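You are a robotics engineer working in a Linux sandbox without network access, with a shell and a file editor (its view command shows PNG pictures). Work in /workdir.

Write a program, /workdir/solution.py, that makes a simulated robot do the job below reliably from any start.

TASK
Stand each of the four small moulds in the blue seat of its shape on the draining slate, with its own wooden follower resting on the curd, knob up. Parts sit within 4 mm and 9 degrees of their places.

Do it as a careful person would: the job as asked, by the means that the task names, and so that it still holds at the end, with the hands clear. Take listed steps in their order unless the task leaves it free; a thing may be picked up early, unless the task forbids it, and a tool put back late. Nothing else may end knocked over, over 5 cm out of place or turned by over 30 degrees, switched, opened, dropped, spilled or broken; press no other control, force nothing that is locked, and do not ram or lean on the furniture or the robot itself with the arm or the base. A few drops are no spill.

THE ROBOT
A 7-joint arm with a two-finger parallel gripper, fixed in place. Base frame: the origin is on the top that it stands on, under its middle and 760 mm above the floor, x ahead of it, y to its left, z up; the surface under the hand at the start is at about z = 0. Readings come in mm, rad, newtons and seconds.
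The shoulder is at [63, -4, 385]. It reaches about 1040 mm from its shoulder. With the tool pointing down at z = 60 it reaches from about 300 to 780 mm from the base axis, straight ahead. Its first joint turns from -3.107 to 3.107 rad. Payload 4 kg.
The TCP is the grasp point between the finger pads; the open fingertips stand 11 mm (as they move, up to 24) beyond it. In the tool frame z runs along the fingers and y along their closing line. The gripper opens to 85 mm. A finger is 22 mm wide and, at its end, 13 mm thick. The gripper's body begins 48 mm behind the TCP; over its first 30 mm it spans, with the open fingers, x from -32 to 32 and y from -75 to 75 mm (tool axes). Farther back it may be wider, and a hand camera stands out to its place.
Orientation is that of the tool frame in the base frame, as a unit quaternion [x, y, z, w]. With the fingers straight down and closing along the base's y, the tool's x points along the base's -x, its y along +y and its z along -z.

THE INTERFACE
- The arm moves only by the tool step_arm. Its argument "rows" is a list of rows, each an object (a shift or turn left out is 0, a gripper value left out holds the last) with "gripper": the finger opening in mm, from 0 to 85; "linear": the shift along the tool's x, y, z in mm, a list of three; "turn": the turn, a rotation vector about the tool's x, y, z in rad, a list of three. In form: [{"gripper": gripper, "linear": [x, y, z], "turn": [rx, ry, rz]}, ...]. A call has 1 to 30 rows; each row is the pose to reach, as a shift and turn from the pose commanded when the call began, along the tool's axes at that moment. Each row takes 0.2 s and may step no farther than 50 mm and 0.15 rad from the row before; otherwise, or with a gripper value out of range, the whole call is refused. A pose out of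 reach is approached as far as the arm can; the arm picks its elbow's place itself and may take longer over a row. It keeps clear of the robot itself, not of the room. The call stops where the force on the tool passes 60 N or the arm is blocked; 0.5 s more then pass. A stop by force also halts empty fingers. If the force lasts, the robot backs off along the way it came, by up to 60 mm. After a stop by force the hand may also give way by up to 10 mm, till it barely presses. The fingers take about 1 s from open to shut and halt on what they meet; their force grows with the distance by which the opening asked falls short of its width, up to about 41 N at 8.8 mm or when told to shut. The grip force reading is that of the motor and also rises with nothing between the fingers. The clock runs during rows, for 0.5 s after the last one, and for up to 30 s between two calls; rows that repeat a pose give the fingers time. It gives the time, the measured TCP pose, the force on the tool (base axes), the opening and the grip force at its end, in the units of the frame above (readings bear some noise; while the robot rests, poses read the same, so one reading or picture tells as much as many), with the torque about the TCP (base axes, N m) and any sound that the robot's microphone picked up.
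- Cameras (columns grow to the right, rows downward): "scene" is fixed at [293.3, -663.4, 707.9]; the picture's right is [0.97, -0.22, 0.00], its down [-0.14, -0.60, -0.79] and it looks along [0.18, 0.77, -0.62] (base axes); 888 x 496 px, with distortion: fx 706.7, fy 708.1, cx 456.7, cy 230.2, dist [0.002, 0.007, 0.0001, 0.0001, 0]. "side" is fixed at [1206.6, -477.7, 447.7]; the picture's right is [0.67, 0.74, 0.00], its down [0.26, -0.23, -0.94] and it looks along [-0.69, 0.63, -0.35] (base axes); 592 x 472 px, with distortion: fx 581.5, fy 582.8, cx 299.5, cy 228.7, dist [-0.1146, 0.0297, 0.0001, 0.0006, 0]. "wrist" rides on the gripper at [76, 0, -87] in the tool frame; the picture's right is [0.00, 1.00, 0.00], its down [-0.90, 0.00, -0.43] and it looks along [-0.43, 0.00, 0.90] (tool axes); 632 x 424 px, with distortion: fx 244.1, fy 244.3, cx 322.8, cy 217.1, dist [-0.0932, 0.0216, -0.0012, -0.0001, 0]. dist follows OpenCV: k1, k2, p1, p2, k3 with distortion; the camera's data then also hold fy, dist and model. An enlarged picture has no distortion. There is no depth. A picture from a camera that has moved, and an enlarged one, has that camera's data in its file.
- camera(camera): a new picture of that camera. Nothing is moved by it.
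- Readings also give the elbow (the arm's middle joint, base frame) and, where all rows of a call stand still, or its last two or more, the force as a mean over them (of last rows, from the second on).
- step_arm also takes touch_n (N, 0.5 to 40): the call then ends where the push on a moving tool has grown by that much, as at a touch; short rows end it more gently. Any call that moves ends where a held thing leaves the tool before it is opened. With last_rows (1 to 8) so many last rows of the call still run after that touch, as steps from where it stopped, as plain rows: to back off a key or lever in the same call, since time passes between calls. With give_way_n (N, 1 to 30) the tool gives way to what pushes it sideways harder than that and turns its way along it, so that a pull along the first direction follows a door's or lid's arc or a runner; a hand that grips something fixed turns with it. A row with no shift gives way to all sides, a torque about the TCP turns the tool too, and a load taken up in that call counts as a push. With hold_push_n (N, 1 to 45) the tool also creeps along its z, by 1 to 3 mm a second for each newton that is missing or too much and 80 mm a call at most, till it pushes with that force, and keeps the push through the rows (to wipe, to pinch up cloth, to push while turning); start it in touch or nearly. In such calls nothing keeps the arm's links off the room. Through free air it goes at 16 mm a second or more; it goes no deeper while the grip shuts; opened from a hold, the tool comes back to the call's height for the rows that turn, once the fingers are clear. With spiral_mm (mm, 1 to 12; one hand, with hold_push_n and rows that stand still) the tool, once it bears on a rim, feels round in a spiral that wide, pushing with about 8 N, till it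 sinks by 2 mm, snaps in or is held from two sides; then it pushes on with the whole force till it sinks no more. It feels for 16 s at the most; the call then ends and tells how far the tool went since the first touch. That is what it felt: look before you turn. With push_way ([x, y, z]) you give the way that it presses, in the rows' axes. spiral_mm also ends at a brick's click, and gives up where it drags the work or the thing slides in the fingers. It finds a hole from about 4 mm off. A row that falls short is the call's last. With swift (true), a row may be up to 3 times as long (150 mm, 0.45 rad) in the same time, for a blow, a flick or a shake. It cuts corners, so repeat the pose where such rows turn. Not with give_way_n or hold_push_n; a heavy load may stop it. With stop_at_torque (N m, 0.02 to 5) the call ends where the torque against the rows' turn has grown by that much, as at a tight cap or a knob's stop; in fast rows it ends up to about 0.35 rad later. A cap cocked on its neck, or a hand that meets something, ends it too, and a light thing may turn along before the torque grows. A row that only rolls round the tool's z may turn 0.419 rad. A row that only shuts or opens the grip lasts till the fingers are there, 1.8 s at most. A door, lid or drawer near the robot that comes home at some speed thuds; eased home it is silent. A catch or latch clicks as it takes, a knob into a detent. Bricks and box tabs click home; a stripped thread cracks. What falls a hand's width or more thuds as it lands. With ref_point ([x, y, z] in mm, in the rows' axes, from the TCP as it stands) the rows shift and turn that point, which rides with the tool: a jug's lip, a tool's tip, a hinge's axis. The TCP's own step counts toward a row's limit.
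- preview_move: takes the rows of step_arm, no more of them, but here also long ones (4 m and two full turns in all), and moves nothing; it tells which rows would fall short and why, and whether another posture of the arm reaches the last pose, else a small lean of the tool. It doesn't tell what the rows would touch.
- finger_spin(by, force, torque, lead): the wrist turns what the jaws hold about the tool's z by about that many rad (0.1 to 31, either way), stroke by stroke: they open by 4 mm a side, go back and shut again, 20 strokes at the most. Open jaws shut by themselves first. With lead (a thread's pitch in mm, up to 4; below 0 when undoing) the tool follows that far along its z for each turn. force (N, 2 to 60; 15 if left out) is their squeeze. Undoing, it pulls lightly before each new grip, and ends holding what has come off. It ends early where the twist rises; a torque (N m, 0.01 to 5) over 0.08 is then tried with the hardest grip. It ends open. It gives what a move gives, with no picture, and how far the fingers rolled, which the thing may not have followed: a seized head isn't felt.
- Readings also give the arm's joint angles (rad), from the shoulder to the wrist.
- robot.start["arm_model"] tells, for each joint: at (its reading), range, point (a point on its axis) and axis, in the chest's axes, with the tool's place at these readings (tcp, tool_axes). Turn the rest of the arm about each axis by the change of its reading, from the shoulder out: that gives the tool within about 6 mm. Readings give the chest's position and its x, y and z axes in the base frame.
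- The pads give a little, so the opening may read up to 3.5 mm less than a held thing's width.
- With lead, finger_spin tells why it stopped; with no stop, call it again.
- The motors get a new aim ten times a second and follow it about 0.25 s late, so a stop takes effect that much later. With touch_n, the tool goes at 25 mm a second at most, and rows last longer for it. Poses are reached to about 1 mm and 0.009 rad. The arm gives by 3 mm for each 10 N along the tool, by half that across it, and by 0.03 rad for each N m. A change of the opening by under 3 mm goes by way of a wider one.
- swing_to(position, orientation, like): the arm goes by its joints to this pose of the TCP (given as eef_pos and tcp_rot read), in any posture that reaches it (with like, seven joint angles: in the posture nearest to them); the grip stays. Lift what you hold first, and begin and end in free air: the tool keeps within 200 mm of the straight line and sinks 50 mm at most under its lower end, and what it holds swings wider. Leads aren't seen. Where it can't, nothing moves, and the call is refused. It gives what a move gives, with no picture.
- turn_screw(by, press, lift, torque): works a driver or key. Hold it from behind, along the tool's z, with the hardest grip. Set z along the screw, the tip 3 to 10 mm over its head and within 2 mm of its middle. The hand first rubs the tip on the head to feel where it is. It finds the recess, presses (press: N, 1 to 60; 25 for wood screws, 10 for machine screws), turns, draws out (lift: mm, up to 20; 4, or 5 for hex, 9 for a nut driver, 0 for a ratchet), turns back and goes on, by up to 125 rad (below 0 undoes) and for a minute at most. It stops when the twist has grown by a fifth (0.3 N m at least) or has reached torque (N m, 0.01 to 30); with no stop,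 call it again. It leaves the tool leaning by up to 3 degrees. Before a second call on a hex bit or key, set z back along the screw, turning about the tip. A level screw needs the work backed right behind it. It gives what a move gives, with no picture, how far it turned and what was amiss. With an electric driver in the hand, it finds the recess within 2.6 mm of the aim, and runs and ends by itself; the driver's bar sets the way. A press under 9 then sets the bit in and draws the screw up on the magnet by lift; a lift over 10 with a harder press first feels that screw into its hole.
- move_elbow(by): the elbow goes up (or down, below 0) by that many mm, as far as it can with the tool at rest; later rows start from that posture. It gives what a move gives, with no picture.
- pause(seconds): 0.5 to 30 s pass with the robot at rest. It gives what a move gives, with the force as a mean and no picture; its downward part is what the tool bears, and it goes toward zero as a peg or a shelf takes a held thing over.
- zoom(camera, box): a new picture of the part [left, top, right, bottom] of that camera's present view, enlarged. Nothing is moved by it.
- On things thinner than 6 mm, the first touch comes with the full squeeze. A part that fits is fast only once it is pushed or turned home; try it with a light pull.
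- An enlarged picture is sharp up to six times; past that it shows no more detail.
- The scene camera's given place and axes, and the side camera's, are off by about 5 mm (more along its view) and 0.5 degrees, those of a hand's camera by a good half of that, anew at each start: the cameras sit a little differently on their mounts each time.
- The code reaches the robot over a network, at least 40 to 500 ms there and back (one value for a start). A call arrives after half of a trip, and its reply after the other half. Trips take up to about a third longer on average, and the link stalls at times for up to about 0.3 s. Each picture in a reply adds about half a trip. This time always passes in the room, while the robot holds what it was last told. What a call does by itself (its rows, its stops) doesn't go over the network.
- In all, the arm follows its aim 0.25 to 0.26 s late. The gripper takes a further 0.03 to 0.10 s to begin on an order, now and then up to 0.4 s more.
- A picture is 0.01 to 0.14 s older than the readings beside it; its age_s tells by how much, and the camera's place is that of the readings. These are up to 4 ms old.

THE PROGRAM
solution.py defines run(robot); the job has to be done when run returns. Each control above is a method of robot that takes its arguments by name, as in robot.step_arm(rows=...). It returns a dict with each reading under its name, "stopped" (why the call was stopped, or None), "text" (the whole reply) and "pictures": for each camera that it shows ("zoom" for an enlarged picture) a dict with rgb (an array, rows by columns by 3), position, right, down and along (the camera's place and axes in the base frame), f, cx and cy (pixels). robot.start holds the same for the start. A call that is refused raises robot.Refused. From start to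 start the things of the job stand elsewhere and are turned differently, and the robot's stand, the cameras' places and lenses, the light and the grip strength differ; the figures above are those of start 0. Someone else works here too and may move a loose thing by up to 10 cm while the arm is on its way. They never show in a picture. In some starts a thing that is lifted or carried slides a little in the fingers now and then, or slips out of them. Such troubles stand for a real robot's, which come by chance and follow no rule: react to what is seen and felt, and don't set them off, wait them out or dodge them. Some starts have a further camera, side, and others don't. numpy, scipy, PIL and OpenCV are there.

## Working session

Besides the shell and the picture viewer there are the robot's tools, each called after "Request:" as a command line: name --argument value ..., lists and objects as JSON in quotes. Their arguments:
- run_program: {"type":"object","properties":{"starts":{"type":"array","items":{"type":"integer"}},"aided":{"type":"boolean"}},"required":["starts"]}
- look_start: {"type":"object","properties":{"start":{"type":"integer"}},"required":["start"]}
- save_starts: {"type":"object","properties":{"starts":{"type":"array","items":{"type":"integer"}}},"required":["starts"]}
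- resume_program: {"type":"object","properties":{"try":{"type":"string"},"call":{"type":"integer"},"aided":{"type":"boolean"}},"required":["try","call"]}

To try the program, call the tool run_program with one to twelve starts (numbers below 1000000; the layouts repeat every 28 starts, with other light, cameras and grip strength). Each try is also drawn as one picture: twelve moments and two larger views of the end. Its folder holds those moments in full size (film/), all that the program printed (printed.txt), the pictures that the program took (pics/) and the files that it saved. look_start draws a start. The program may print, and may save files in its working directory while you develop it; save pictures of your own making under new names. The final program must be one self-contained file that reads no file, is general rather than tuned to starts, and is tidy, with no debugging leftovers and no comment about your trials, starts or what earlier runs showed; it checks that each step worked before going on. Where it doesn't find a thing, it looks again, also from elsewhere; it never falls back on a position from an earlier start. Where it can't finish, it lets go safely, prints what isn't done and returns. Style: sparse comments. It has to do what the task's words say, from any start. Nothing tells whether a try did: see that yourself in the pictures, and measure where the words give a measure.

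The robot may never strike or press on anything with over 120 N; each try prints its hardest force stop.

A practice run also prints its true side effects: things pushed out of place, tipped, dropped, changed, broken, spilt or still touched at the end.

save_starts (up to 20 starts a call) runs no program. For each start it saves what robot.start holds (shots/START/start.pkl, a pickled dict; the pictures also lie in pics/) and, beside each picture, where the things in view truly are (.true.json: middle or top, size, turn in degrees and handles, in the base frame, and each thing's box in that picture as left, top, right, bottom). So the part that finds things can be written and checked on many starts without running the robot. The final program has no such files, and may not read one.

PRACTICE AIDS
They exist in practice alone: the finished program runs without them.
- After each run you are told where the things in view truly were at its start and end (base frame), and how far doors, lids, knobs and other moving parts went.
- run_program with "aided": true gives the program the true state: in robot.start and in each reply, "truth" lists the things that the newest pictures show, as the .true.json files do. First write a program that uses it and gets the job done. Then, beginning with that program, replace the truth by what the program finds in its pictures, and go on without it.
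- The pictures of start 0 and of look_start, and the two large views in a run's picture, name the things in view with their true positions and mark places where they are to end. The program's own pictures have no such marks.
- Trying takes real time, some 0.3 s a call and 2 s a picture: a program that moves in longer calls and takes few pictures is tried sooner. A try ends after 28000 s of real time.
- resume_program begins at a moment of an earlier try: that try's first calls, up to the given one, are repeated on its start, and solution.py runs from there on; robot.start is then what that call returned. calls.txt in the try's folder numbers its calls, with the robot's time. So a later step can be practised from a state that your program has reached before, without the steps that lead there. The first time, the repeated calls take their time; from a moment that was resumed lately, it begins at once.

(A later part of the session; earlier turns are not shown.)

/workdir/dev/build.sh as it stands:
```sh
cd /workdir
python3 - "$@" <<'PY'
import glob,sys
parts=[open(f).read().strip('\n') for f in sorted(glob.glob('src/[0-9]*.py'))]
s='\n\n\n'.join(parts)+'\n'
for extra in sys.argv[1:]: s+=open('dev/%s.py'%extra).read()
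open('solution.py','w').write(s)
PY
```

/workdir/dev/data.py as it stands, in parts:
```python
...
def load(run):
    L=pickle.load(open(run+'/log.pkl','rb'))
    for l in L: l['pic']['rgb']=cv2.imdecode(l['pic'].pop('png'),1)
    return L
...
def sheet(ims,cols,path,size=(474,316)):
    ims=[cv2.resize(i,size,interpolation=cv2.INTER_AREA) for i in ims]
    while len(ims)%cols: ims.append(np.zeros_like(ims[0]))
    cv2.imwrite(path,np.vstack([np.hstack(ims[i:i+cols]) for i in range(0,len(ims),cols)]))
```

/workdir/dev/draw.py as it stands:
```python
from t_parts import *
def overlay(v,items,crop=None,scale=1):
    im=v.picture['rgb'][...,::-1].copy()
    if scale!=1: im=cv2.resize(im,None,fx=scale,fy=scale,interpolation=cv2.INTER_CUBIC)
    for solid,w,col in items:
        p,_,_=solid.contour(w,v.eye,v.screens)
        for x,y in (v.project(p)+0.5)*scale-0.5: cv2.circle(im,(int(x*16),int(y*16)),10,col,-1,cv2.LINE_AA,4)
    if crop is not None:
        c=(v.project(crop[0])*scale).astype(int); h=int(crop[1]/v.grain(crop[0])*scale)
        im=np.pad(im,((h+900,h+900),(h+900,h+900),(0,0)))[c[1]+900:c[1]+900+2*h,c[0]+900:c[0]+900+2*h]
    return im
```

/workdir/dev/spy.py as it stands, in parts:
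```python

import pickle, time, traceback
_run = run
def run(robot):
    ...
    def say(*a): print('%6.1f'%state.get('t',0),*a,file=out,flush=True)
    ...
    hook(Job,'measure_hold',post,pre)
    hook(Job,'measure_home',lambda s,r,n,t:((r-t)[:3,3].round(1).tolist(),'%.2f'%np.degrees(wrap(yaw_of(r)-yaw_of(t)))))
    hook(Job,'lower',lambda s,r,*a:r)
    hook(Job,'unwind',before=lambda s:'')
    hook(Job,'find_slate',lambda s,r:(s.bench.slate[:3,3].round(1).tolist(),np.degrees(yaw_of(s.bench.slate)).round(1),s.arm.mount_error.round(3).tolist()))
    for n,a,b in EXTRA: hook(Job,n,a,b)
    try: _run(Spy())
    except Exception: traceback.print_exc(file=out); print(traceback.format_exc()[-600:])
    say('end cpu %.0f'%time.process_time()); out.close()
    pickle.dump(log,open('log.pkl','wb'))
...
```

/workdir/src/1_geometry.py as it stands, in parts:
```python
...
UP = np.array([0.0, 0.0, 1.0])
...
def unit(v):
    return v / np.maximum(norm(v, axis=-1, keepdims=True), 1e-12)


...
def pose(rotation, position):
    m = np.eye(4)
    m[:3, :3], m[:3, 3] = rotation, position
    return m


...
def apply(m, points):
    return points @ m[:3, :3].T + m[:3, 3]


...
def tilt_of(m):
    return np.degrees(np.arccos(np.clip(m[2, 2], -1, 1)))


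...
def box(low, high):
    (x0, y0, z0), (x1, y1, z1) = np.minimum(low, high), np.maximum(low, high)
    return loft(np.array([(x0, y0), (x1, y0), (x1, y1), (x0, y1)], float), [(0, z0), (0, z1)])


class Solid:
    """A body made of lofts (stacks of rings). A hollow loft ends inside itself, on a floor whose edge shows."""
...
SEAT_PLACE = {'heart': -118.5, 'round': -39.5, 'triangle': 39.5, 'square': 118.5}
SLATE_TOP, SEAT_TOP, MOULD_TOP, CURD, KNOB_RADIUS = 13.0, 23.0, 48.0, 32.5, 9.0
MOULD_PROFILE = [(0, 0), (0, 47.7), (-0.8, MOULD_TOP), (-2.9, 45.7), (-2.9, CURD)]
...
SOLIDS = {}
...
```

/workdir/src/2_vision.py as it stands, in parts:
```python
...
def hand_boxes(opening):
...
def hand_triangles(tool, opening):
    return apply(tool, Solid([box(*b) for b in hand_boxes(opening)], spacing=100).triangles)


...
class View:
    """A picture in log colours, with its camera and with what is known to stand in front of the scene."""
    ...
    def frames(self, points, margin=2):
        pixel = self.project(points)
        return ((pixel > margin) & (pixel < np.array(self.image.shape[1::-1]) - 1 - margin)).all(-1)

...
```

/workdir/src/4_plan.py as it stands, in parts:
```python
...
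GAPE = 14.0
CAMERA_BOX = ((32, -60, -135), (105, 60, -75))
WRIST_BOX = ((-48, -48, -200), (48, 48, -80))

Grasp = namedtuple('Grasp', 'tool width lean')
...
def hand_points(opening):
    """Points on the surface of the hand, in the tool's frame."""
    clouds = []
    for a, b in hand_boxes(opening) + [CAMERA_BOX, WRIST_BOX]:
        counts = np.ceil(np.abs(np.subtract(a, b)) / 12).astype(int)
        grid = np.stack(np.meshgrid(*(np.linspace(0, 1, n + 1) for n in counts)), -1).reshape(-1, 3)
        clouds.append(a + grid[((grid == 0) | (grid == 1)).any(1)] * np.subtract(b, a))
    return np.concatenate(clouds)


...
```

View /workdir/dev/a.jpg

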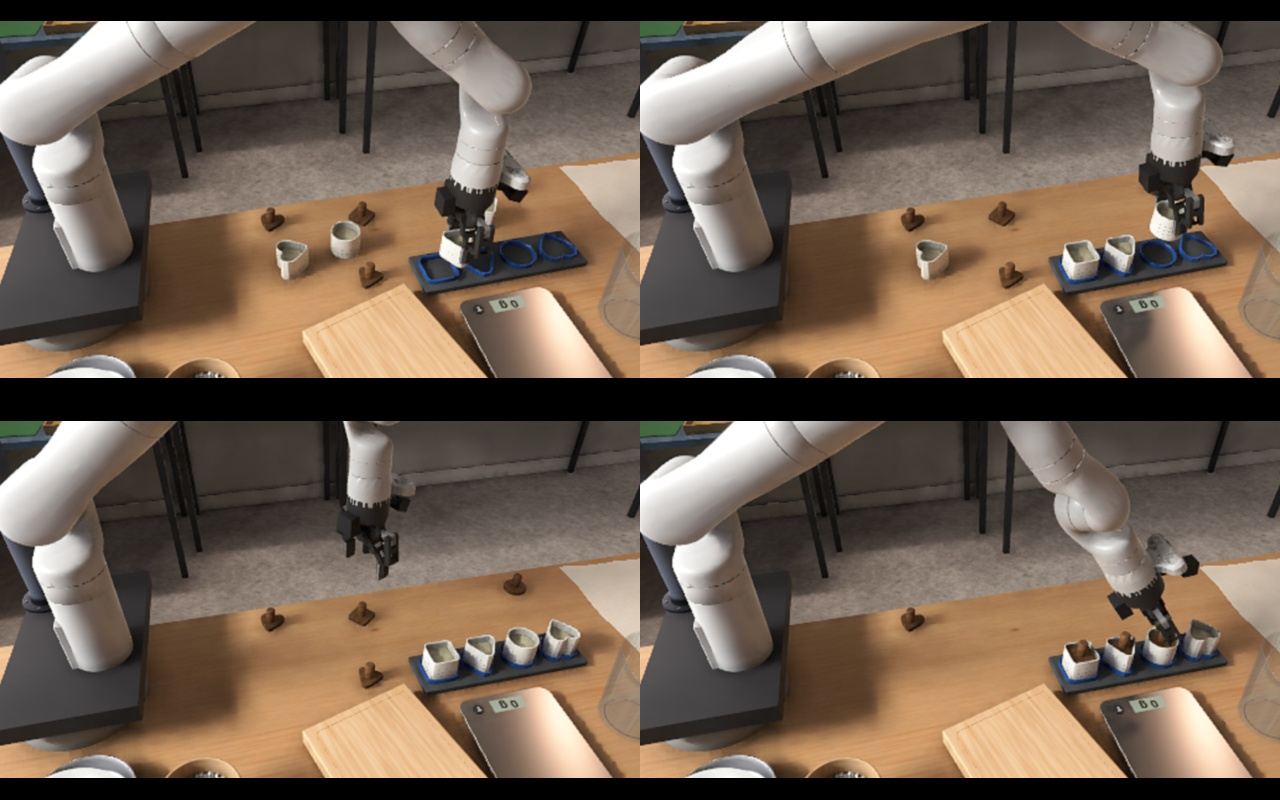

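```bash
cd /workdir/dev; cat > t_hand.py <<'EOF'
from draw import *
BOX=[((32,-25,-135),(105,25,-75)),((-78,-25,-125),(-32,25,-72)),WRIST_BOX]
ims=[]
for n in range(28):
    s=pickle.load(open(f'/workdir/shots/{n}/start.pkl','rb'))
    tool=pose(Rotation.from_quat(s['tcp_rot']).as_matrix(),s['eef_pos'])
    for c in ('scene','side'):
        if c not in s['pictures']: continue
        v=View(s['pictures'][c]); ctr=apply(tool,np.array([0,0,-80.]))
        if not v.frames(apply(tool,np.array([[0,0,-150.],[100,0,-100],[-80,0,-100]]))).all(): continue
        d=unit(v.eye-ctr)@tool[:3,:3]
        ims.append((abs(d[1]),overlay(v,[(Solid([box(*b)],spacing=4),tool,col) for b,col in zip(BOX+hand_boxes(85),[(0,0,255),(0,255,0),(255,0,0)]+[(0,255,255)]*5)],(ctr,130),4)))
ims.sort(key=lambda x:-x[0]); print([round(x[0],2) for x in ims])
sheet([x[1] for x in ims[:4]+ims[-2:]],3,'a.jpg',(560,560))
EOF
python3 t_hand.py
```

```text
[np.float64(0.98), np.float64(0.95), np.float64(0.95), np.float64(0.9), np.float64(0.86), np.float64(0.86), np.float64(0.85), np.float64(0.82), np.float64(0.67), np.float64(0.63), np.float64(0.63), np.float64(0.57), np.float64(0.53), np.float64(0.5), np.float64(0.4), np.float64(0.4), np.float64(0.37), np.float64(0.32), np.float64(0.32), np.float64(0.31), np.float64(0.29), np.float64(0.18), np.float64(0.1), np.float64(0.03), np.float64(0.02)]
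```

View /workdir/dev/a.jpg

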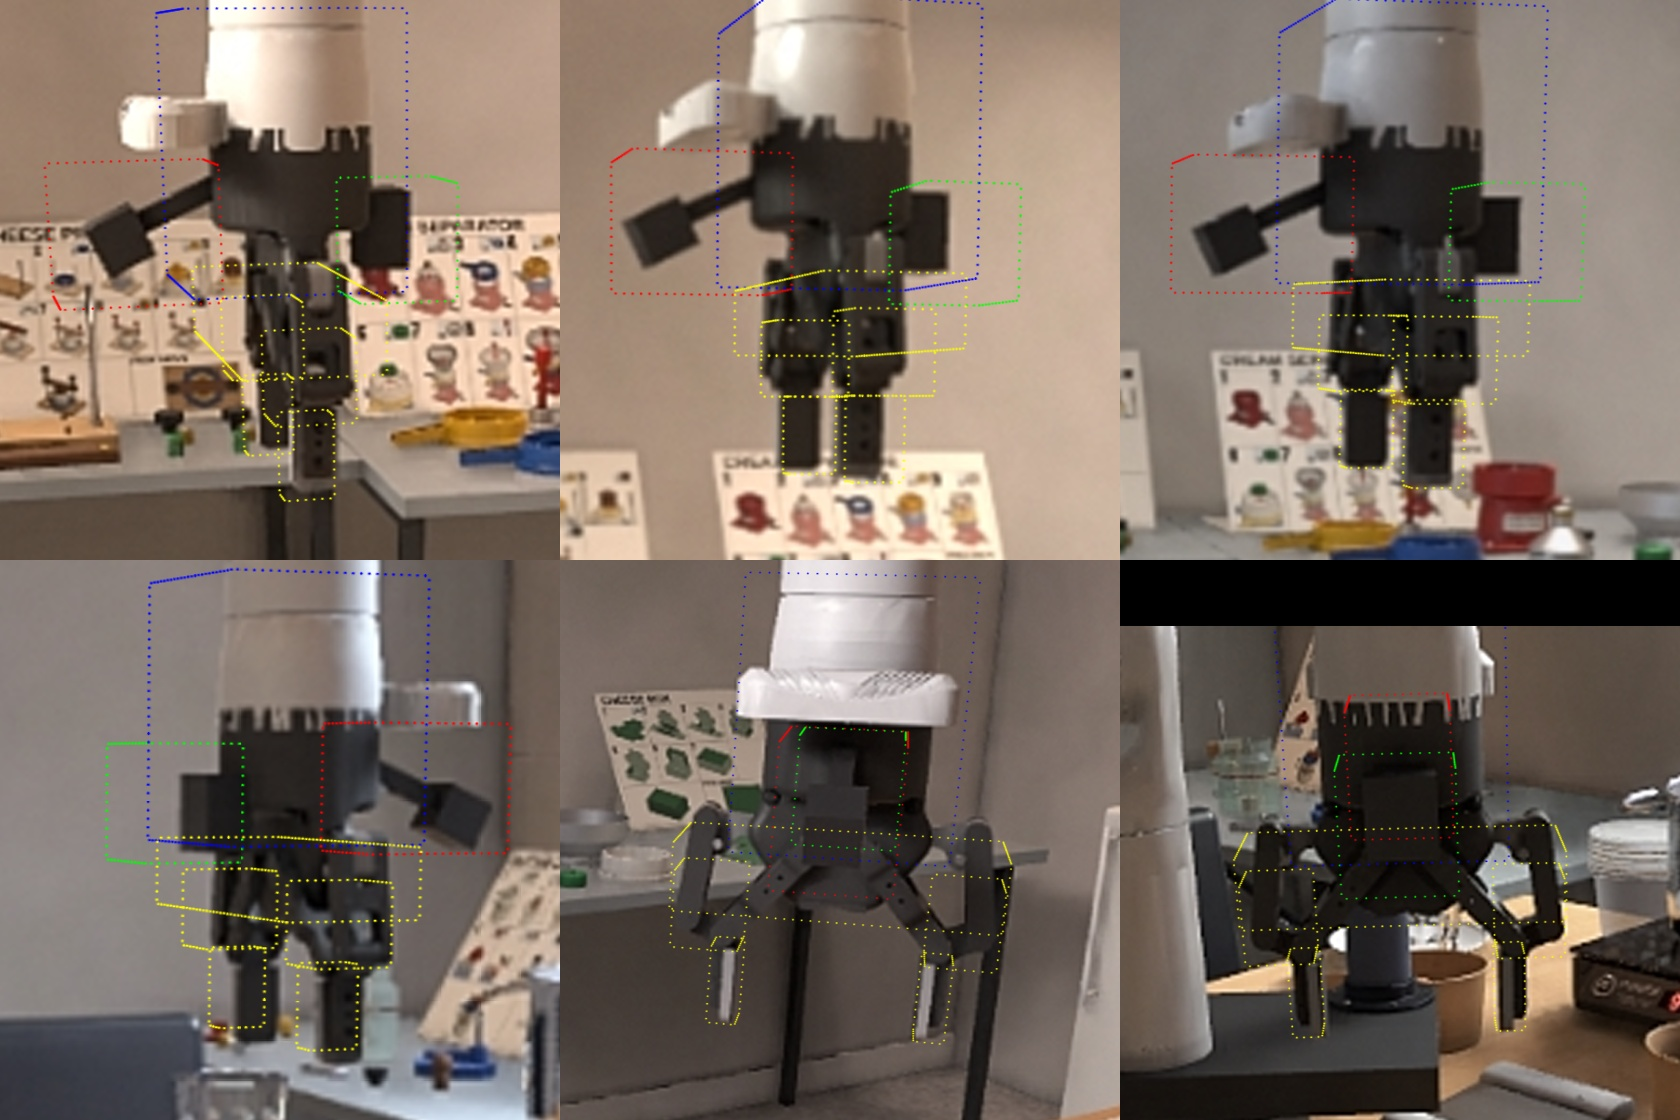

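```bash
cd /workdir && python3 - <<'EOF'
s=open('src/4_plan.py').read()
s=s.replace("""CAMERA_BOX = ((32, -60, -135), (105, 60, -75))
WRIST_BOX = ((-48, -48, -200), (48, 48, -80))
""","""WRIST_BOXES = [((32, -18, -125), (100, 18, -76)), ((-60, -20, -124), (-32, 20, -80)),
               ((-40, -70, -132), (40, 70, -80)), ((-40, -50, -200), (82, 50, -132))]
""").replace("[CAMERA_BOX, WRIST_BOX]","WRIST_BOXES")
open('src/4_plan.py','w').write(s)
s=open('src/1_geometry.py').read()
s=s.replace("13.0, 23.0, 48.0, 32.5, 9.0","13.6, 23.0, 48.0, 33.0, 9.0")
open('src/1_geometry.py','w').write(s)
s=open('dev/spy.py').read()
s=s.replace("    say('end cpu","""    say('TRUTH',json.dumps(T))
    say('end cpu""").replace("import pickle, time,","import json, pickle, time,")
open('dev/spy.py','w').write(s)
EOF
sh dev/build.sh spy
```

```text
(no output)
```

Request:
run_program --starts '[1,3,5,6,7,9,11,12,13,14,21,26]' --aided true

```text
start 1: the program ran to its end; ended at 1692 s after 626 calls; force stops 0; side effects: none; picture: runs/011_start1/film.png
truly, at the start (base frame, mm): heart mould middle [485.0, 388.0, 24.0], turned 164.0 degrees; heart follower middle [461.0, 565.0, 20.0], turned 167.0 degrees; round mould middle [396.0, 445.0, 24.0], turned 130.0 degrees; round follower middle [594.0, 346.0, 20.0], turned -155.0 degrees; triangle mould middle [546.0, 469.0, 24.0], turned -50.0 degrees; triangle follower middle [340.0, 546.0, 20.0], turned -56.0 degrees; square mould middle [759.0, 197.0, 24.0], turned -140.0 degrees; square follower middle [361.0, 383.0, 20.0], turned -46.0 degrees; paper cup of salt middle [16.0, 436.0, 40.0], turned -125.0 degrees; wooden board middle [215.0, 220.0, 15.0], turned 151.0 degrees; dough scraper middle [5.0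, 262.0, 9.0], turned 132.0 degrees; dough scraper middle [-36.0, 281.0, 6.0], turned -46.0 degrees; kitchen scale tare button middle [397.0, 177.0, 19.0], slid to -0.0 (shut 0.0, open 2.0); steel dish middle [-65.0, 593.0, 16.0], turned 135.0 degrees
truly, at the end (base frame, mm): heart mould middle [531.0, 52.0, 28.0], turned 134.0 degrees; heart follower middle [461.0, 565.0, 20.0], turned 167.0 degrees; round mould middle [561.0, 158.0, 38.0], turned 80.0 degrees; round follower middle [561.0, 159.0, 67.0], turned -172.0 degrees; triangle mould middle [508.0, 212.0, 38.0], turned -105.0 degrees; triangle follower middle [509.0, 211.0, 67.0], turned -105.0 degrees; square mould middle [448.0, 271.0, 38.0], turned 135.0 degrees; square follower middle [448.0, 272.0, 67.0], turned -44.0 degrees; ricotta basket middle [346.0, -276.0, 36.0], turned 152.0 degrees; colander middle [552.0, -368.0, 63.0], turned 155.0 degrees; ricotta basket middle [435.0, -180.0, 36.0], turned 135.0 degrees; dial thermometer middle [280.0, -204.0, 6.0], turned -125.0 degrees
truly, parts that move: kitchen scale tare button slides from 0 (shut) to 2 (open) mm: -0 at the start, -0 to -0 on the way, -0 at the end
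heart mould: it slipped out of the fingers
Not done: heart mould, heart follower

start 3: the program ran to its end; ended at 1108 s after 395 calls; force stops 0; side effects: none; picture: runs/011_start3/film.png
truly, at the start (base frame, mm): heart mould middle [248.0, -353.0, 24.0], turned 12.0 degrees; heart follower middle [340.0, -244.0, 20.0], turned -138.0 degrees; round mould middle [114.0, -262.0, 24.0], turned 162.0 degrees; round follower middle [508.0, -416.0, 20.0], turned 156.0 degrees; triangle mould middle [422.0, -469.0, 24.0], turned 116.0 degrees; triangle follower middle [522.0, -587.0, 20.0], turned 12.0 degrees; square mould middle [393.0, -336.0, 24.0], turned 158.0 degrees; square follower middle [577.0, -488.0, 20.0], turned -43.0 degrees; kitchen scale tare button middle [220.0, -565.0, 19.0], slid to -0.0 (shut 0.0, open 2.0); wooden board middle [39.0, -522.0, 15.0], turned 151.0 degrees; kitchen scale middle [198.0, -665.0, 9.0], turned 135.0 degrees; draining slate middle [356.0, -556.0, 12.0], turned 135.0 degrees; dough scraper middle [-172.0, -480.0, 9.0], turned 132.0 degrees; measuring jug middle [368.0, -792.0, 73.0], turned -25.0 degrees
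truly, at the end (base frame, mm): heart mould middle [403.0, -603.0, 47.0], turned 137.0 degrees; heart follower middle [340.0, -244.0, 20.0], turned -138.0 degrees; round mould middle [114.0, -262.0, 24.0], turned 162.0 degrees; round follower middle [508.0, -416.0, 20.0], turned 156.0 degrees; triangle mould middle [325.0, -532.0, 38.0], turned 135.0 degrees; triangle follower middle [328.0, -525.0, 67.0], turned 15.0 degrees; square mould middle [271.0, -472.0, 38.0], turned 137.0 degrees; square follower middle [271.0, -472.0, 67.0], turned -43.0 degrees; paper cup of salt middle [-161.0, -307.0, 40.0], turned -125.0 degrees; dough scraper middle [-172.0, -480.0, 9.0], turned 132.0 degrees; wooden board middle [39.0, -522.0, 15.0], turned 151.0 degrees; dough scraper middle [-213.0, -462.0, 6.0], turned -46.0 degrees
truly, parts that move: kitchen scale tare button slides from 0 (shut) to 2 (open) mm: -0 at the start, -0 to -0 on the way, -0 at the end
heart mould: it slipped out of the fingers
triangle follower: it is not where it was
Not done: heart mould, heart follower, round mould, round follower, triangle follower

start 5: the program ran to its end; ended at 285 s after 170 calls; force stops 0; side effects: none; picture: runs/011_start5/film.png
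truly, at the start (base frame, mm): heart mould middle [551.0, 359.0, 24.0], turned -83.0 degrees; heart follower middle [400.0, 360.0, 20.0], turned 64.0 degrees; round mould middle [327.0, 445.0, 24.0], turned -21.0 degrees; round follower middle [637.0, 307.0, 20.0], turned -50.0 degrees; triangle mould middle [600.0, 244.0, 24.0], turned 128.0 degrees; triangle follower middle [460.0, 404.0, 20.0], turned 145.0 degrees; square mould middle [721.0, 198.0, 24.0], turned -172.0 degrees; square follower middle [510.0, 506.0, 20.0], turned -41.0 degrees; paper cup of salt middle [16.0, 436.0, 40.0], turned -125.0 degrees; wooden board middle [215.0, 220.0, 15.0], turned 151.0 degrees; dough scraper middle [5.0, 262.0, 9.0], turned 132.0 degrees; dough scraper middle [-36.0, 281.0, 6.0], turned -46.0 degrees; steel dish middle [-65.0, 593.0, 16.0], turned 135.0 degrees
truly, at the end (base frame, mm): heart mould middle [619.0, 105.0, 38.0], turned 135.0 degrees; heart follower middle [619.0, 106.0, 67.0], turned 135.0 degrees; round mould middle [560.0, 158.0, 38.0], turned -99.0 degrees; round follower middle [561.0, 159.0, 67.0], turned -63.0 degrees; triangle mould middle [501.0, 212.0, 38.0], turned 135.0 degrees; triangle follower middle [501.0, 212.0, 67.0], turned 135.0 degrees; square mould middle [449.0, 269.0, 38.0], turned 135.0 degrees; square follower middle [449.0, 270.0, 67.0], turned -45.0 degrees; measuring jug middle [544.0, -50.0, 73.0], turned -25.0 degrees; draining slate middle [532.0, 186.0, 12.0], turned 135.0 degrees; kitchen scale tare button middle [397.0, 177.0, 19.0], slid to -0.0 (shut 0.0, open 2.0); kitchen scale middle [375.0, 78.0, 9.0], turned 135.0 degrees; ladle middle [746.0, -202.0, 44.0], turned 137.0 degrees; ricotta basket middle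 [435.0, -180.0, 36.0], turned 135.0 degrees; cheesecloth middle [904.0, -56.0, 0.0]
truly, parts that move: kitchen scale tare button slides from 0 (shut) to 2 (open) mm: -0 at the start, -0 to -0 on the way, -0 at the end
round mould: it is not where it was
All moulds and followers are in place.

start 6: the program ran to its end; ended at 320 s after 174 calls; force stops 0; side effects: none; picture: runs/011_start6/film.png
truly, at the start (base frame, mm): heart mould middle [713.0, -32.0, 24.0], turned 158.0 degrees; heart follower middle [496.0, -15.0, 20.0], turned -136.0 degrees; round mould middle [382.0, -114.0, 24.0], turned 82.0 degrees; round follower middle [535.0, 70.0, 20.0], turned -9.0 degrees; triangle mould middle [827.0, -13.0, 24.0], turned 130.0 degrees; triangle follower middle [612.0, 31.0, 20.0], turned 144.0 degrees; square mould middle [507.0, -98.0, 24.0], turned -3.0 degrees; square follower middle [367.0, -9.0, 20.0], turned -84.0 degrees; kitchen scale tare button middle [655.0, -244.0, 19.0], slid to -0.0 (shut 0.0, open 2.0); wooden board middle [497.0, -342.0, 15.0], turned -164.0 degrees; draining slate middle [745.0, -142.0, 12.0], turned -180.0 degrees; kitchen scale middle [710.0, -330.0, 9.0], turned 180.0 degrees
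truly, at the end (base frame, mm): heart mould middle [864.0, -139.0, 38.0], turned -179.0 degrees; heart follower middle [864.0, -138.0, 67.0], turned -178.0 degrees; round mould middle [784.0, -142.0, 38.0], turned 162.0 degrees; round follower middle [785.0, -142.0, 67.0], turned -36.0 degrees; triangle mould middle [705.0, -146.0, 38.0], turned 180.0 degrees; triangle follower middle [706.0, -147.0, 67.0], turned -180.0 degrees; square mould middle [627.0, -142.0, 38.0], turned 0.0 degrees; square follower middle [628.0, -143.0, 67.0], turned -90.0 degrees; draining slate middle [745.0, -142.0, 12.0], turned 180.0 degrees; measuring jug middle [920.0, -300.0, 73.0], turned 20.0 degrees; kitchen scale tare button middle [655.0, -244.0, 19.0], slid to -0.0 (shut 0.0, open 2.0); kitchen scale middle [710.0, -330.0, 9.0], turned 180.0 degrees; ladle middle [1170.0, -265.0, 44.0], turned -178.0 degrees; ricotta basket middle [935.0, -470.0, 36.0], turned 180.0 degrees; wooden board middle [497.0, -342.0, 15.0], turned -164.0 degrees
truly, parts that move: kitchen scale tare button slides from 0 (shut) to 2 (open) mm: -0 at the start, -0 to -0 on the way, -0 at the end
All moulds and followers are in place.

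start 7: the program ran to its end; ended at 951 s after 377 calls; force stops 0; side effects: none; picture: runs/011_start7/film.png
truly, at the start (base frame, mm): heart mould middle [463.0, 54.0, 24.0], turned -102.0 degrees; heart follower middle [494.0, 134.0, 20.0], turned 161.0 degrees; round mould middle [332.0, 74.0, 24.0], turned 29.0 degrees; round follower middle [318.0, -16.0, 20.0], turned 139.0 degrees; triangle mould middle [598.0, 135.0, 24.0], turned 104.0 degrees; triangle follower middle [755.0, 123.0, 20.0], turned 114.0 degrees; square mould middle [578.0, 35.0, 24.0], turned 136.0 degrees; square follower middle [712.0, 16.0, 20.0], turned -23.0 degrees; wooden board middle [397.0, -292.0, 15.0], turned -164.0 degrees; dough scraper middle [218.0, -411.0, 9.0], turned 177.0 degrees; kitchen scale tare button middle [555.0, -194.0, 19.0], slid to -0.0 (shut 0.0, open 2.0); kitchen scale middle [610.0, -280.0, 9.0], turned 180.0 degrees; dough scraper middle [176.0, -427.0, 6.0], turned 0.0 degrees; paper cup of salt middle [103.0, -281.0, 40.0], turned -80.0 degrees; teaspoon middle [550.0, -620.0, 7.0], turned -96.0 degrees; dial thermometer middle [742.0, -546.0, 6.0], turned -80.0 degrees
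truly, at the end (base frame, mm): heart mould middle [764.0, -89.0, 38.0], turned 180.0 degrees; heart follower middle [765.0, -89.0, 67.0], turned 180.0 degrees; round mould middle [685.0, -92.0, 38.0], turned 18.0 degrees; round follower middle [686.0, -91.0, 67.0], turned -144.0 degrees; triangle mould middle [602.0, -89.0, 38.0], turned 60.0 degrees; triangle follower middle [603.0, -89.0, 67.0], turned 60.0 degrees; square mould middle [527.0, -91.0, 38.0], turned 90.0 degrees; square follower middle [526.0, -91.0, 67.0], turned 0.0 degrees
truly, parts that move: kitchen scale tare button slides from 0 (shut) to 2 (open) mm: -0 at the start, -0 to -0 on the way, -0 at the end
triangle follower: it is not where it was
Not done: triangle follower

start 9: the program ran to its end; ended at 515 s after 320 calls; force stops 0; side effects: none; picture: runs/011_start9/film.png
truly, at the start (base frame, mm): heart mould middle [511.0, 29.0, 24.0], turned 4.0 degrees; heart follower middle [497.0, -119.0, 20.0], turned -56.0 degrees; round mould middle [361.0, 63.0, 24.0], turned -15.0 degrees; round follower middle [751.0, 77.0, 20.0], turned -176.0 degrees; triangle mould middle [747.0, -38.0, 24.0], turned -102.0 degrees; triangle follower middle [900.0, -21.0, 20.0], turned 170.0 degrees; square mould middle [622.0, -36.0, 24.0], turned -159.0 degrees; square follower middle [666.0, 42.0, 20.0], turned 7.0 degrees; kitchen scale tare button middle [655.0, -244.0, 19.0], slid to -0.0 (shut 0.0, open 2.0); draining slate middle [745.0, -142.0, 12.0], turned -180.0 degrees; wooden board middle [497.0, -342.0, 15.0], turned -164.0 degrees; kitchen scale middle [710.0, -330.0, 9.0], turned 180.0 degrees
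truly, at the end (base frame, mm): heart mould middle [863.0, -140.0, 38.0], turned -180.0 degrees; heart follower middle [864.0, -140.0, 67.0], turned 180.0 degrees; round mould middle [785.0, -142.0, 38.0], turned 57.0 degrees; round follower middle [786.0, -142.0, 67.0], turned 145.0 degrees; triangle mould middle [709.0, -140.0, 38.0], turned -62.0 degrees; triangle follower middle [705.0, -146.0, 67.0], turned 176.0 degrees; square mould middle [627.0, -141.0, 38.0], turned 180.0 degrees; square follower middle [627.0, -141.0, 67.0], turned 0.0 degrees; draining slate middle [745.0, -142.0, 12.0], turned -180.0 degrees; measuring jug middle [920.0, -300.0, 73.0], turned 20.0 degrees; kitchen scale tare button middle [655.0, -244.0, 19.0], slid to -0.0 (shut 0.0, open 2.0); kitchen scale middle [710.0, -330.0, 9.0], turned 180.0 degrees; ladle middle [1170.0, -265.0, 44.0], turned -178.0 degrees; ricotta basket middle [935.0, -470.0, 36.0], turned 180.0 degrees
truly, parts that move: kitchen scale tare button slides from 0 (shut) to 2 (open) mm: -0 at the start, -0 to -0 on the way, -0 at the end
round follower: it has been moved
All moulds and followers are in place.

start 11: the program ran to its end; ended at 1696 s after 460 calls; force stops 0; side effects: none; picture: runs/011_start11/film.png
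truly, at the start (base frame, mm): heart mould middle [415.0, 3.0, 24.0], turned 30.0 degrees; heart follower middle [305.0, 44.0, 20.0], turned 140.0 degrees; round mould middle [297.0, -67.0, 24.0], turned 137.0 degrees; round follower middle [396.0, -97.0, 20.0], turned 27.0 degrees; triangle mould middle [682.0, -30.0, 24.0], turned -62.0 degrees; triangle follower middle [519.0, 72.0, 20.0], turned 18.0 degrees; square mould middle [516.0, -18.0, 24.0], turned -4.0 degrees; square follower middle [416.0, 95.0, 20.0], turned -83.0 degrees; draining slate middle [645.0, -142.0, 12.0], turned 180.0 degrees; kitchen scale tare button middle [555.0, -244.0, 19.0], slid to -0.0 (shut 0.0, open 2.0); kitchen scale middle [610.0, -330.0, 9.0], turned 180.0 degrees; wooden board middle [396.0, -342.0, 15.0], turned -164.0 degrees; measuring jug middle [820.0, -300.0, 73.0], turned 20.0 degrees
truly, at the end (base frame, mm): heart mould middle [764.0, -140.0, 38.0], turned -180.0 degrees; heart follower middle [764.0, -141.0, 67.0], turned -180.0 degrees; round mould middle [297.0, -67.0, 24.0], turned 137.0 degrees; round follower middle [396.0, -97.0, 20.0], turned 27.0 degrees; triangle mould middle [609.0, -141.0, 38.0], turned -60.0 degrees; triangle follower middle [609.0, -141.0, 67.0], turned -59.0 degrees; square mould middle [526.0, -143.0, 38.0], turned -1.0 degrees; square follower middle [526.0, -144.0, 67.0], turned -91.0 degrees
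truly, parts that move: kitchen scale tare button slides from 0 (shut) to 2 (open) mm: -0 at the start, -0 to -0 on the way, -0 at the end
triangle follower: it has been moved
triangle follower: it has been moved
triangle follower: it is not where it was
heart follower: it slipped out of the fingers
Not done: round mould, round follower, triangle follower

start 12: the program ran to its end; ended at 991 s after 410 calls; force stops 0; side effects: none; picture: runs/011_start12/film.png
truly, at the start (base frame, mm): heart mould middle [488.0, 64.0, 24.0], turned 118.0 degrees; heart follower middle [358.0, 128.0, 20.0], turned 14.0 degrees; round mould middle [693.0, 105.0, 24.0], turned -24.0 degrees; round follower middle [777.0, 29.0, 20.0], turned 106.0 degrees; triangle mould middle [910.0, -37.0, 24.0], turned 62.0 degrees; triangle follower middle [466.0, -72.0, 20.0], turned 68.0 degrees; square mould middle [605.0, 36.0, 24.0], turned 81.0 degrees; square follower middle [299.0, 34.0, 20.0], turned -86.0 degrees; draining slate middle [695.0, -92.0, 12.0], turned 180.0 degrees; kitchen scale tare button middle [605.0, -194.0, 19.0], slid to -0.0 (shut 0.0, open 2.0)
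truly, at the end (base frame, mm): heart mould middle [813.0, -89.0, 38.0], turned 179.0 degrees; heart follower middle [814.0, -89.0, 67.0], turned 178.0 degrees; round mould middle [735.0, -92.0, 38.0], turned -36.0 degrees; round follower middle [736.0, -92.0, 67.0], turned 107.0 degrees; triangle mould middle [652.0, -90.0, 38.0], turned 60.0 degrees; triangle follower middle [653.0, -90.0, 67.0], turned 60.0 degrees; square mould middle [577.0, -92.0, 38.0], turned 90.0 degrees; square follower middle [578.0, -92.0, 67.0], turned -90.0 degrees; draining slate middle [695.0, -92.0, 12.0], turned 180.0 degrees; kitchen scale tare button middle [605.0, -194.0, 19.0], slid to -0.0 (shut 0.0, open 2.0); kitchen scale middle [660.0, -280.0, 9.0], turned 180.0 degrees; measuring jug middle [870.0, -250.0, 73.0], turned 20.0 degrees; wooden board middle [446.0, -292.0, 15.0], turned -164.0 degrees
truly, parts that move: kitchen scale tare button slides from 0 (shut) to 2 (open) mm: -0 at the start, -0 to -0 on the way, -0 at the end
All moulds and followers are in place.

start 13: the program ran to its end; ended at 889 s after 432 calls; force stops 0; side effects: none; picture: runs/011_start13/film.png
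truly, at the start (base frame, mm): heart mould middle [429.0, -115.0, 24.0], turned 8.0 degrees; heart follower middle [461.0, 61.0, 20.0], turned 42.0 degrees; round mould middle [328.0, -17.0, 24.0], turned 101.0 degrees; round follower middle [721.0, 63.0, 20.0], turned -33.0 degrees; triangle mould middle [711.0, -30.0, 24.0], turned 2.0 degrees; triangle follower middle [602.0, 42.0, 20.0], turned -123.0 degrees; square mould middle [523.0, -36.0, 24.0], turned -174.0 degrees; square follower middle [446.0, -31.0, 20.0], turned -121.0 degrees; wooden board middle [396.0, -342.0, 15.0], turned -164.0 degrees; dough scraper middle [218.0, -461.0, 9.0], turned 177.0 degrees; kitchen scale tare button middle [555.0, -244.0, 19.0], slid to -0.0 (shut 0.0, open 2.0); paper cup of salt middle [103.0, -331.0, 40.0], turned -80.0 degrees; kitchen scale middle [610.0, -330.0, 9.0], turned 180.0 degrees; dough scraper middle [176.0, -477.0, 6.0], turned -1.0 degrees; draining slate middle [645.0, -142.0, 12.0], turned 180.0 degrees
truly, at the end (base frame, mm): heart mould middle [763.0, -139.0, 38.0], turned 178.0 degrees; heart follower middle [764.0, -140.0, 67.0], turned 178.0 degrees; round mould middle [685.0, -142.0, 38.0], turned 90.0 degrees; round follower middle [685.0, -142.0, 67.0], turned -55.0 degrees; triangle mould middle [610.0, -139.0, 38.0], turned -60.0 degrees; triangle follower middle [606.0, -146.0, 67.0], turned 179.0 degrees; square mould middle [526.0, -143.0, 38.0], turned -180.0 degrees; square follower middle [526.0, -142.0, 67.0], turned -90.0 degrees; dough scraper middle [218.0, -461.0, 9.0], turned 177.0 degrees; paper cup of salt middle [103.0, -331.0, 40.0], turned -80.0 degrees; dough scraper middle [176.0, -477.0, 6.0], turned -1.0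 degrees; wooden board middle [396.0, -342.0, 15.0], turned -164.0 degrees
truly, parts that move: kitchen scale tare button slides from 0 (shut) to 2 (open) mm: -0 at the start, -0 to -0 on the way, -0 at the end
heart follower: it slipped out of the fingers
Not done: heart follower

start 14: the program ran to its end; ended at 1397 s after 505 calls; force stops 0; side effects: none; picture: runs/011_start14/film.png
truly, at the start (base frame, mm): heart mould middle [555.0, 22.0, 24.0], turned -150.0 degrees; heart follower middle [467.0, 26.0, 20.0], turned 22.0 degrees; round mould middle [320.0, 93.0, 24.0], turned -142.0 degrees; round follower middle [493.0, -69.0, 20.0], turned 25.0 degrees; triangle mould middle [774.0, 13.0, 24.0], turned 162.0 degrees; triangle follower middle [686.0, 103.0, 20.0], turned -150.0 degrees; square mould middle [656.0, 23.0, 24.0], turned -162.0 degrees; square follower middle [527.0, 121.0, 20.0], turned -154.0 degrees
truly, at the end (base frame, mm): heart mould middle [863.0, -89.0, 38.0], turned -179.0 degrees; heart follower middle [864.0, -88.0, 67.0], turned -179.0 degrees; round mould middle [783.0, -93.0, 38.0], turned -53.0 degrees; round follower middle [784.0, -92.0, 67.0], turned 36.0 degrees; triangle mould middle [705.0, -96.0, 38.0], turned 180.0 degrees; triangle follower middle [705.0, -95.0, 67.0], turned -180.0 degrees; square mould middle [625.0, -92.0, 38.0], turned 180.0 degrees; square follower middle [624.0, -92.0, 67.0], turned 180.0 degrees
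truly, parts that move: kitchen scale tare button slides from 0 (shut) to 2 (open) mm: -0 at the start, -0 to -0 on the way, -0 at the end
triangle follower: it is not where it was
Not done: triangle follower

start 21: the program ran to its end; ended at 362 s after 188 calls; force stops 0; side effects: none; picture: runs/011_start21/film.png
truly, at the start (base frame, mm): heart mould middle [446.0, 42.0, 24.0], turned -10.0 degrees; heart follower middle [346.0, -28.0, 20.0], turned 6.0 degrees; round mould middle [426.0, -51.0, 24.0], turned -7.0 degrees; round follower middle [596.0, -22.0, 20.0], turned 127.0 degrees; triangle mould middle [692.0, -18.0, 24.0], turned -41.0 degrees; triangle follower middle [269.0, -9.0, 20.0], turned -41.0 degrees; square mould middle [658.0, 79.0, 24.0], turned 9.0 degrees; square follower middle [571.0, 67.0, 20.0], turned 117.0 degrees
truly, at the end (base frame, mm): heart mould middle [764.0, -140.0, 38.0], turned 180.0 degrees; heart follower middle [765.0, -141.0, 67.0], turned 180.0 degrees; round mould middle [684.0, -142.0, 38.0], turned -18.0 degrees; round follower middle [684.0, -142.0, 67.0], turned 106.0 degrees; triangle mould middle [610.0, -140.0, 38.0], turned -61.0 degrees; triangle follower middle [611.0, -140.0, 67.0], turned -61.0 degrees; square mould middle [526.0, -142.0, 38.0], turned 0.0 degrees; square follower middle [526.0, -143.0, 67.0], turned 89.0 degrees; measuring jug middle [820.0, -300.0, 73.0], turned 20.0 degrees; draining slate middle [645.0, -142.0, 12.0], turned 180.0 degrees; kitchen scale tare button middle [555.0, -244.0, 19.0], slid to -0.0 (shut 0.0, open 2.0); kitchen scale middle [610.0, -330.0, 9.0], turned 180.0 degrees; ladle middle [1070.0, -265.0, 44.0], turned -178.0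 degrees; ricotta basket middle [835.0, -470.0, 36.0], turned 180.0 degrees; cheesecloth middle [1079.0, -51.0, 0.0]
truly, parts that move: kitchen scale tare button slides from 0 (shut) to 2 (open) mm: -0 at the start, -0 to -0 on the way, -0 at the end
All moulds and followers are in place.

start 26: the program ran to its end; ended at 3540 s after 940 calls; force stops 0; side effects: none; picture: runs/011_start26/film.png
truly, at the start (base frame, mm): heart mould middle [477.0, -51.0, 24.0], turned 21.0 degrees; heart follower middle [379.0, 77.0, 20.0], turned 74.0 degrees; round mould middle [296.0, 93.0, 24.0], turned 115.0 degrees; round follower middle [666.0, 123.0, 20.0], turned 1.0 degrees; triangle mould middle [568.0, 0.0, 24.0], turned -174.0 degrees; triangle follower middle [348.0, -55.0, 20.0], turned 104.0 degrees; square mould middle [702.0, 44.0, 24.0], turned -44.0 degrees; square follower middle [514.0, 107.0, 20.0], turned -12.0 degrees
truly, at the end (base frame, mm): heart mould middle [477.0, -51.0, 24.0], turned 21.0 degrees; heart follower middle [379.0, 77.0, 20.0], turned 74.0 degrees; round mould middle [296.0, 93.0, 24.0], turned 115.0 degrees; round follower middle [666.0, 123.0, 20.0], turned 1.0 degrees; triangle mould middle [655.0, -96.0, 38.0], turned -180.0 degrees; triangle follower middle [348.0, -55.0, 20.0], turned 104.0 degrees; square mould middle [548.0, -82.0, 47.0], turned -83.0 degrees; square follower middle [514.0, 107.0, 20.0], turned -12.0 degrees; kitchen scale tare button middle [605.0, -194.0, 19.0], slid to -0.0 (shut 0.0, open 2.0); draining slate middle [695.0, -92.0, 12.0], turned 180.0 degrees; wooden board middle [447.0, -292.0, 15.0], turned -164.0 degrees; kitchen scale middle [660.0, -280.0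, 9.0], turned 180.0 degrees; measuring jug middle [870.0, -250.0, 73.0], turned 20.0 degrees
truly, parts that move: kitchen scale tare button slides from 0 (shut) to 2 (open) mm: -0 at the start, -0 to -0 on the way, -0 at the end
square mould: it slipped out of the fingers
heart mould: it is not where it was
heart mould: it is not where it was
heart mould: it is not where it was
heart mould: it is not where it was
heart mould: it is not where it was
heart mould: it is not where it was
heart mould: it is not where it was
heart mould: it is not where it was
heart mould: it is not where it was
heart mould: it is not where it was
heart mould: it is not where it was
heart mould: it is not where it was
heart mould: it is not where it was
heart mould: it is not where it was
heart mould: it is not where it was
heart mould: it is not where it was
heart mould: it is not where it was
heart mould: it is not where it was
heart mould: it is not where it was
heart mould: it is not where it was
heart mould: it is not where it was
heart mould: it is not where it was
heart mould: it is not where it was
heart mould: it is not where it was
heart mould: it is not where it was
heart mould: it is not where it was
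heart mould: it is not where it was
heart mould: it is not where it was
Not done: heart mould, heart follower, round mould, round follower, triangle follower, square mould, square follower
```

```bash
cd /workdir; cat > dev/tr.sh <<'EOF'
# usage: tr.sh RUN PATTERN BEFORE AFTER
sed 's/np.float64//g; s/np.False_/F/; s/np.True_/T/; s/stopped in row \([0-9]*\): the force on the tool changed.*/touch r\1/' runs/$1/trace.txt | grep -v 'measure_hold <' | grep -v TRUTH | grep -m${5:-1} -B$3 -A$4 -E "$2" | cut -c1-170
EOF
for r in 011_start1 011_start3 011_start11 011_start13 011_start26; do echo == $r; sh dev/tr.sh $r 'move !.*slipped' 8 0 | grep -v 'view >' | grep -v 'move !'; done
```

```text
== 011_start1
  76.2    #27 step_arm 1  [485.8, 382.7, 49.2] F [0.2, -0.2, -0.5] w 53.7 21.7 j [0.8, 1.0, 0.1, 1.4, -0.1, 0.7, -0.0]  
  82.1    #28 step_arm 26  [567.7, 94.4, 81.4] F [0.1, -0.5, -1.3] w 53.7 21.8 j [0.3, 0.9, 0.2, 1.6, -0.2, 0.6, 0.1]  
  82.1 measure_hold > ([-1.7, -1.4, 3.7], [-0.0, 0.8, 0.2], '0.60', 'err [-1.4, 1.1, -0.0] yaw 0.0 tilt 0.5/0 age 0')
  82.1 measure_home > ([-0.0, -0.2, -0.0], '0.08')
  84.4    #31 step_arm 3  [621.8, 98.3, 84.1] F [-0.1, -0.1, -0.9] w 41.2 0.0 j [0.3, 1.0, 0.2, 1.4, -0.2, 0.8, 0.1]  
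  85.2    #32 step_arm 2  [623.4, 99.0, 86.4] F [1.5, -0.6, 1.8] w 41.2 0.0 j [0.3, 1.0, 0.2, 1.4, -0.2, 0.8, 0.1] stopped in row 1: the held thing left the tool; the com
== 011_start3
 413.0 record > (('heart', 'mould'), [246.1, -349.8, 0.5], '0.90', 'err [-1.4, 0.7, 0.5] yaw 0.1 tilt 0.0/0 age 0', F)
 415.0    #141 step_arm 1  [265.4, -348.7, 77.4] F [-1.2, 1.3, -0.6] w 70.4 0.0 j [-0.5, 0.9, 0.4, 1.8, 0.0, 0.6, -2.1]  
 417.3    #142 step_arm 2 {'touch_n': 4} [249.4, -351.5, 40.2] F [-0.3, 0.6, 0.4] w 70.4 0.1 j [-0.6, 1.0, 0.4, 1.9, 0.0, 0.5, -2.1]  
 418.5    #143 step_arm 1  [249.9, -351.7, 40.4] F [0.5, -0.3, 0.2] w 56.5 22.0 j [-0.6, 1.0, 0.4, 1.9, 0.0, 0.5, -2.1]  
 419.4    #144 step_arm 1  [250.2, -352.0, 51.5] F [-0.6, -0.1, -1.1] w 56.5 21.6 j [-0.6, 1.0, 0.4, 1.9, 0.0, 0.6, -2.1]  
 426.1    #145 step_arm 30  [403.6, -601.0, 94.8] F [-1.2, 2.1, 9.7] w 45.1 2.4 j [-1.4, 1.1, -0.5, 1.3, 0.8, 0.5, -0.2]  
 427.0    #146 step_arm 3  [403.7, -601.0, 95.2] F [-0.2, 0.5, 1.8] w 44.2 0.1 j [-1.4, 1.1, -0.5, 1.3, 0.8, 0.5, -0.2] stopped in row 1: the held thing left the tool; th
== 011_start11
1362.3 record > (('heart', 'follower'), [301.9, 42.6, 0.4], '0.70', 'err [-1.6, 0.4, 0.0] yaw -0.8 tilt 0.0/0 age 0', F)
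1366.2    #379 step_arm 1  [306.2, 66.2, 82.1] F [0.7, 0.1, -0.1] w 31.8 0.0 j [0.9, 0.8, 0.4, 2.3, -0.0, 0.4, -2.3]  
1368.7    #380 step_arm 2 {'touch_n': 4} [302.8, 48.4, 47.6] F [-0.4, 0.7, -0.3] w 31.8 0.1 j [0.8, 0.9, 0.4, 2.3, -0.1, 0.2, -2.3]  
1370.2    #381 step_arm 1  [302.6, 48.1, 47.5] F [0.3, -0.2, 0.1] w 17.6 22.7 j [0.8, 0.9, 0.4, 2.3, -0.1, 0.2, -2.3]  
1371.3    #382 step_arm 1  [302.1, 49.1, 58.3] F [-0.5, -0.1, 1.2] w 17.6 23.0 j [0.9, 0.9, 0.4, 2.3, -0.1, 0.3, -2.3]  
1376.2    #383 step_arm 26  [604.3, -19.7, 111.7] F [-0.6, -0.4, -0.1] w 6.0 0.1 j [0.4, 0.9, 0.3, 1.6, 0.3, 0.6, -1.7] stopped in row 20: the held thing left the tool; t
1377.6    #384 step_arm 2  [603.5, -16.2, 172.4] F [0.0, 0.1, -0.1] w 6.0 0.0 j [0.4, 0.8, 0.3, 1.6, 0.2, 0.8, -1.6]  
== 011_start13
 791.1    #395 step_arm 2  [751.0, -137.9, 152.6] F [0.0, -0.1, 0.3] w 85.4 0.1 j [-0.3, 1.0, -0.2, 1.0, 0.2, 0.9, -0.2]  
 791.1 record > (('heart', 'follower'), [763.2, -142.3, 58.4], '0.70', 'err [0.3, -1.0, 11.1] yaw 3.1 tilt 0.0/0 age 0', F)
 793.3    #397 step_arm 1  [751.9, -139.5, 143.0] F [0.3, 0.5, -0.6] w 31.7 0.1 j [-0.3, 1.1, -0.2, 1.0, 0.2, 0.9, -0.2]  
 795.6    #398 step_arm 3 {'touch_n': 4} [760.1, -141.3, 103.4] F [-0.2, 0.2, -0.2] w 31.7 0.0 j [-0.3, 1.1, -0.2, 1.0, 0.2, 0.8, -0.2]  
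 797.0    #399 step_arm 1  [760.1, -141.7, 104.0] F [-1.0, -0.3, 1.0] w 17.7 36.8 j [-0.3, 1.1, -0.2, 1.0, 0.2, 0.8, -0.2]  
 798.0    #400 step_arm 1  [760.1, -141.8, 115.8] F [0.1, -0.3, 0.2] w 5.1 0.1 j [-0.3, 1.1, -0.2, 1.0, 0.2, 0.9, -0.2]  
 799.0    #401 step_arm 3  [761.5, -142.0, 118.3] F [0.3, -0.7, 1.3] w 5.1 0.1 j [-0.3, 1.1, -0.2, 1.0, 0.2, 0.9, -0.2] stopped in row 2: the held thing left the tool; th
== 011_start26
 179.5 record > (('square', 'mould'), [702.7, 46.0, 1.1], '0.83', 'err [0.7, 2.0, 1.1] yaw -0.4 tilt 0.0/0 age 0', F)
 182.2    #47 step_arm 1  [704.0, 45.7, 80.0] F [-0.8, -0.1, 0.1] w 65.2 0.1 j [0.0, 1.1, -0.1, 1.0, 0.1, 1.0, 0.7]  
 184.5    #48 step_arm 3 {'touch_n': 4} [703.6, 45.7, 40.3] F [-0.4, 0.4, 0.1] w 65.2 0.0 j [0.0, 1.2, -0.0, 1.0, 0.1, 0.9, 0.7]  
 185.9    #49 step_arm 1  [703.4, 45.4, 40.5] F [0.1, 0.9, 0.3] w 50.9 33.6 j [0.0, 1.2, -0.1, 1.0, 0.1, 0.9, 0.7]  
 186.9    #50 step_arm 1  [702.8, 45.6, 52.1] F [-0.2, 0.5, -1.3] w 50.9 33.6 j [0.0, 1.2, -0.1, 1.0, 0.1, 0.9, 0.7]  
 191.6    #51 step_arm 18  [523.8, -90.6, 98.7] F [-0.2, 0.4, -0.6] w 39.3 0.1 j [-0.1, 0.8, 0.1, 1.8, -0.2, 0.6, 0.3] stopped in row 18: the held thing left the tool; th
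 192.8    #52 step_arm 2  [523.2, -89.2, 158.5] F [0.6, -0.2, -0.6] w 39.3 0.1 j [-0.1, 0.7, 0.1, 1.8, -0.1, 0.7, 0.3]  
```

```bash
cd /workdir/dev; cat > t_x.py <<'EOF'
from draw import *
import re
def views(run):
    L=load('/workdir/runs/'+run)
    for l in L: l['v']=View(l['pic'],l['mount'],hand_triangles(l['tool'],l['w']))
    return L
if __name__=='__main__':
  ims=[]
  for run,t in (('011_start1',86),('011_start3',427),('011_start26',193),('011_start11',1377)):
    l=[l for l in views(run) if l['t']>t][0]; ims.append(l['pic']['rgb'][...,::-1].copy())
  for run in ('011_start3','011_start7','011_start13','011_start14'):
    L=views(run); n=('heart' if run.endswith('13') else 'triangle','follower')
    k=[i for i,l in enumerate(L) if l['tag']=='inspect' and n in l['places'] and l['places'][n][2,3]>30][0]
    l=L[k]; w=L[k+1]['places'].get(n); print(run,l['places'][n][:3,3],w[:3,3],tilt_of(w))
    ims.append(overlay(l['v'],[(SOLIDS[n],w,(0,0,255)),(SOLIDS[n],l['places'][n],(0,255,0))],(w[:3,3]+10*UP,45),2))
  sheet(ims,4,'a.jpg',(480,400))
EOF
python3 t_x.py
```

```text
011_start3 [ 327.69310644 -529.69633875   47.83371851] [ 328.10964386 -528.71892668   52.23773507] 0.575047553029873
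011_start7 [607.85449951 -90.85378237  47.64994346] [607.41440214 -90.87266009  51.25269884] 0.9380467232620584
011_start13 [ 762.49579413 -142.15135537   47.12141862] [ 762.57065602 -143.23955802   52.87477137] 1.1530658073612126
011_start14 [705.33551236 -94.44585823  46.81157998] [705.04302393 -93.80601719  52.70309104] 0.735034696288688
```

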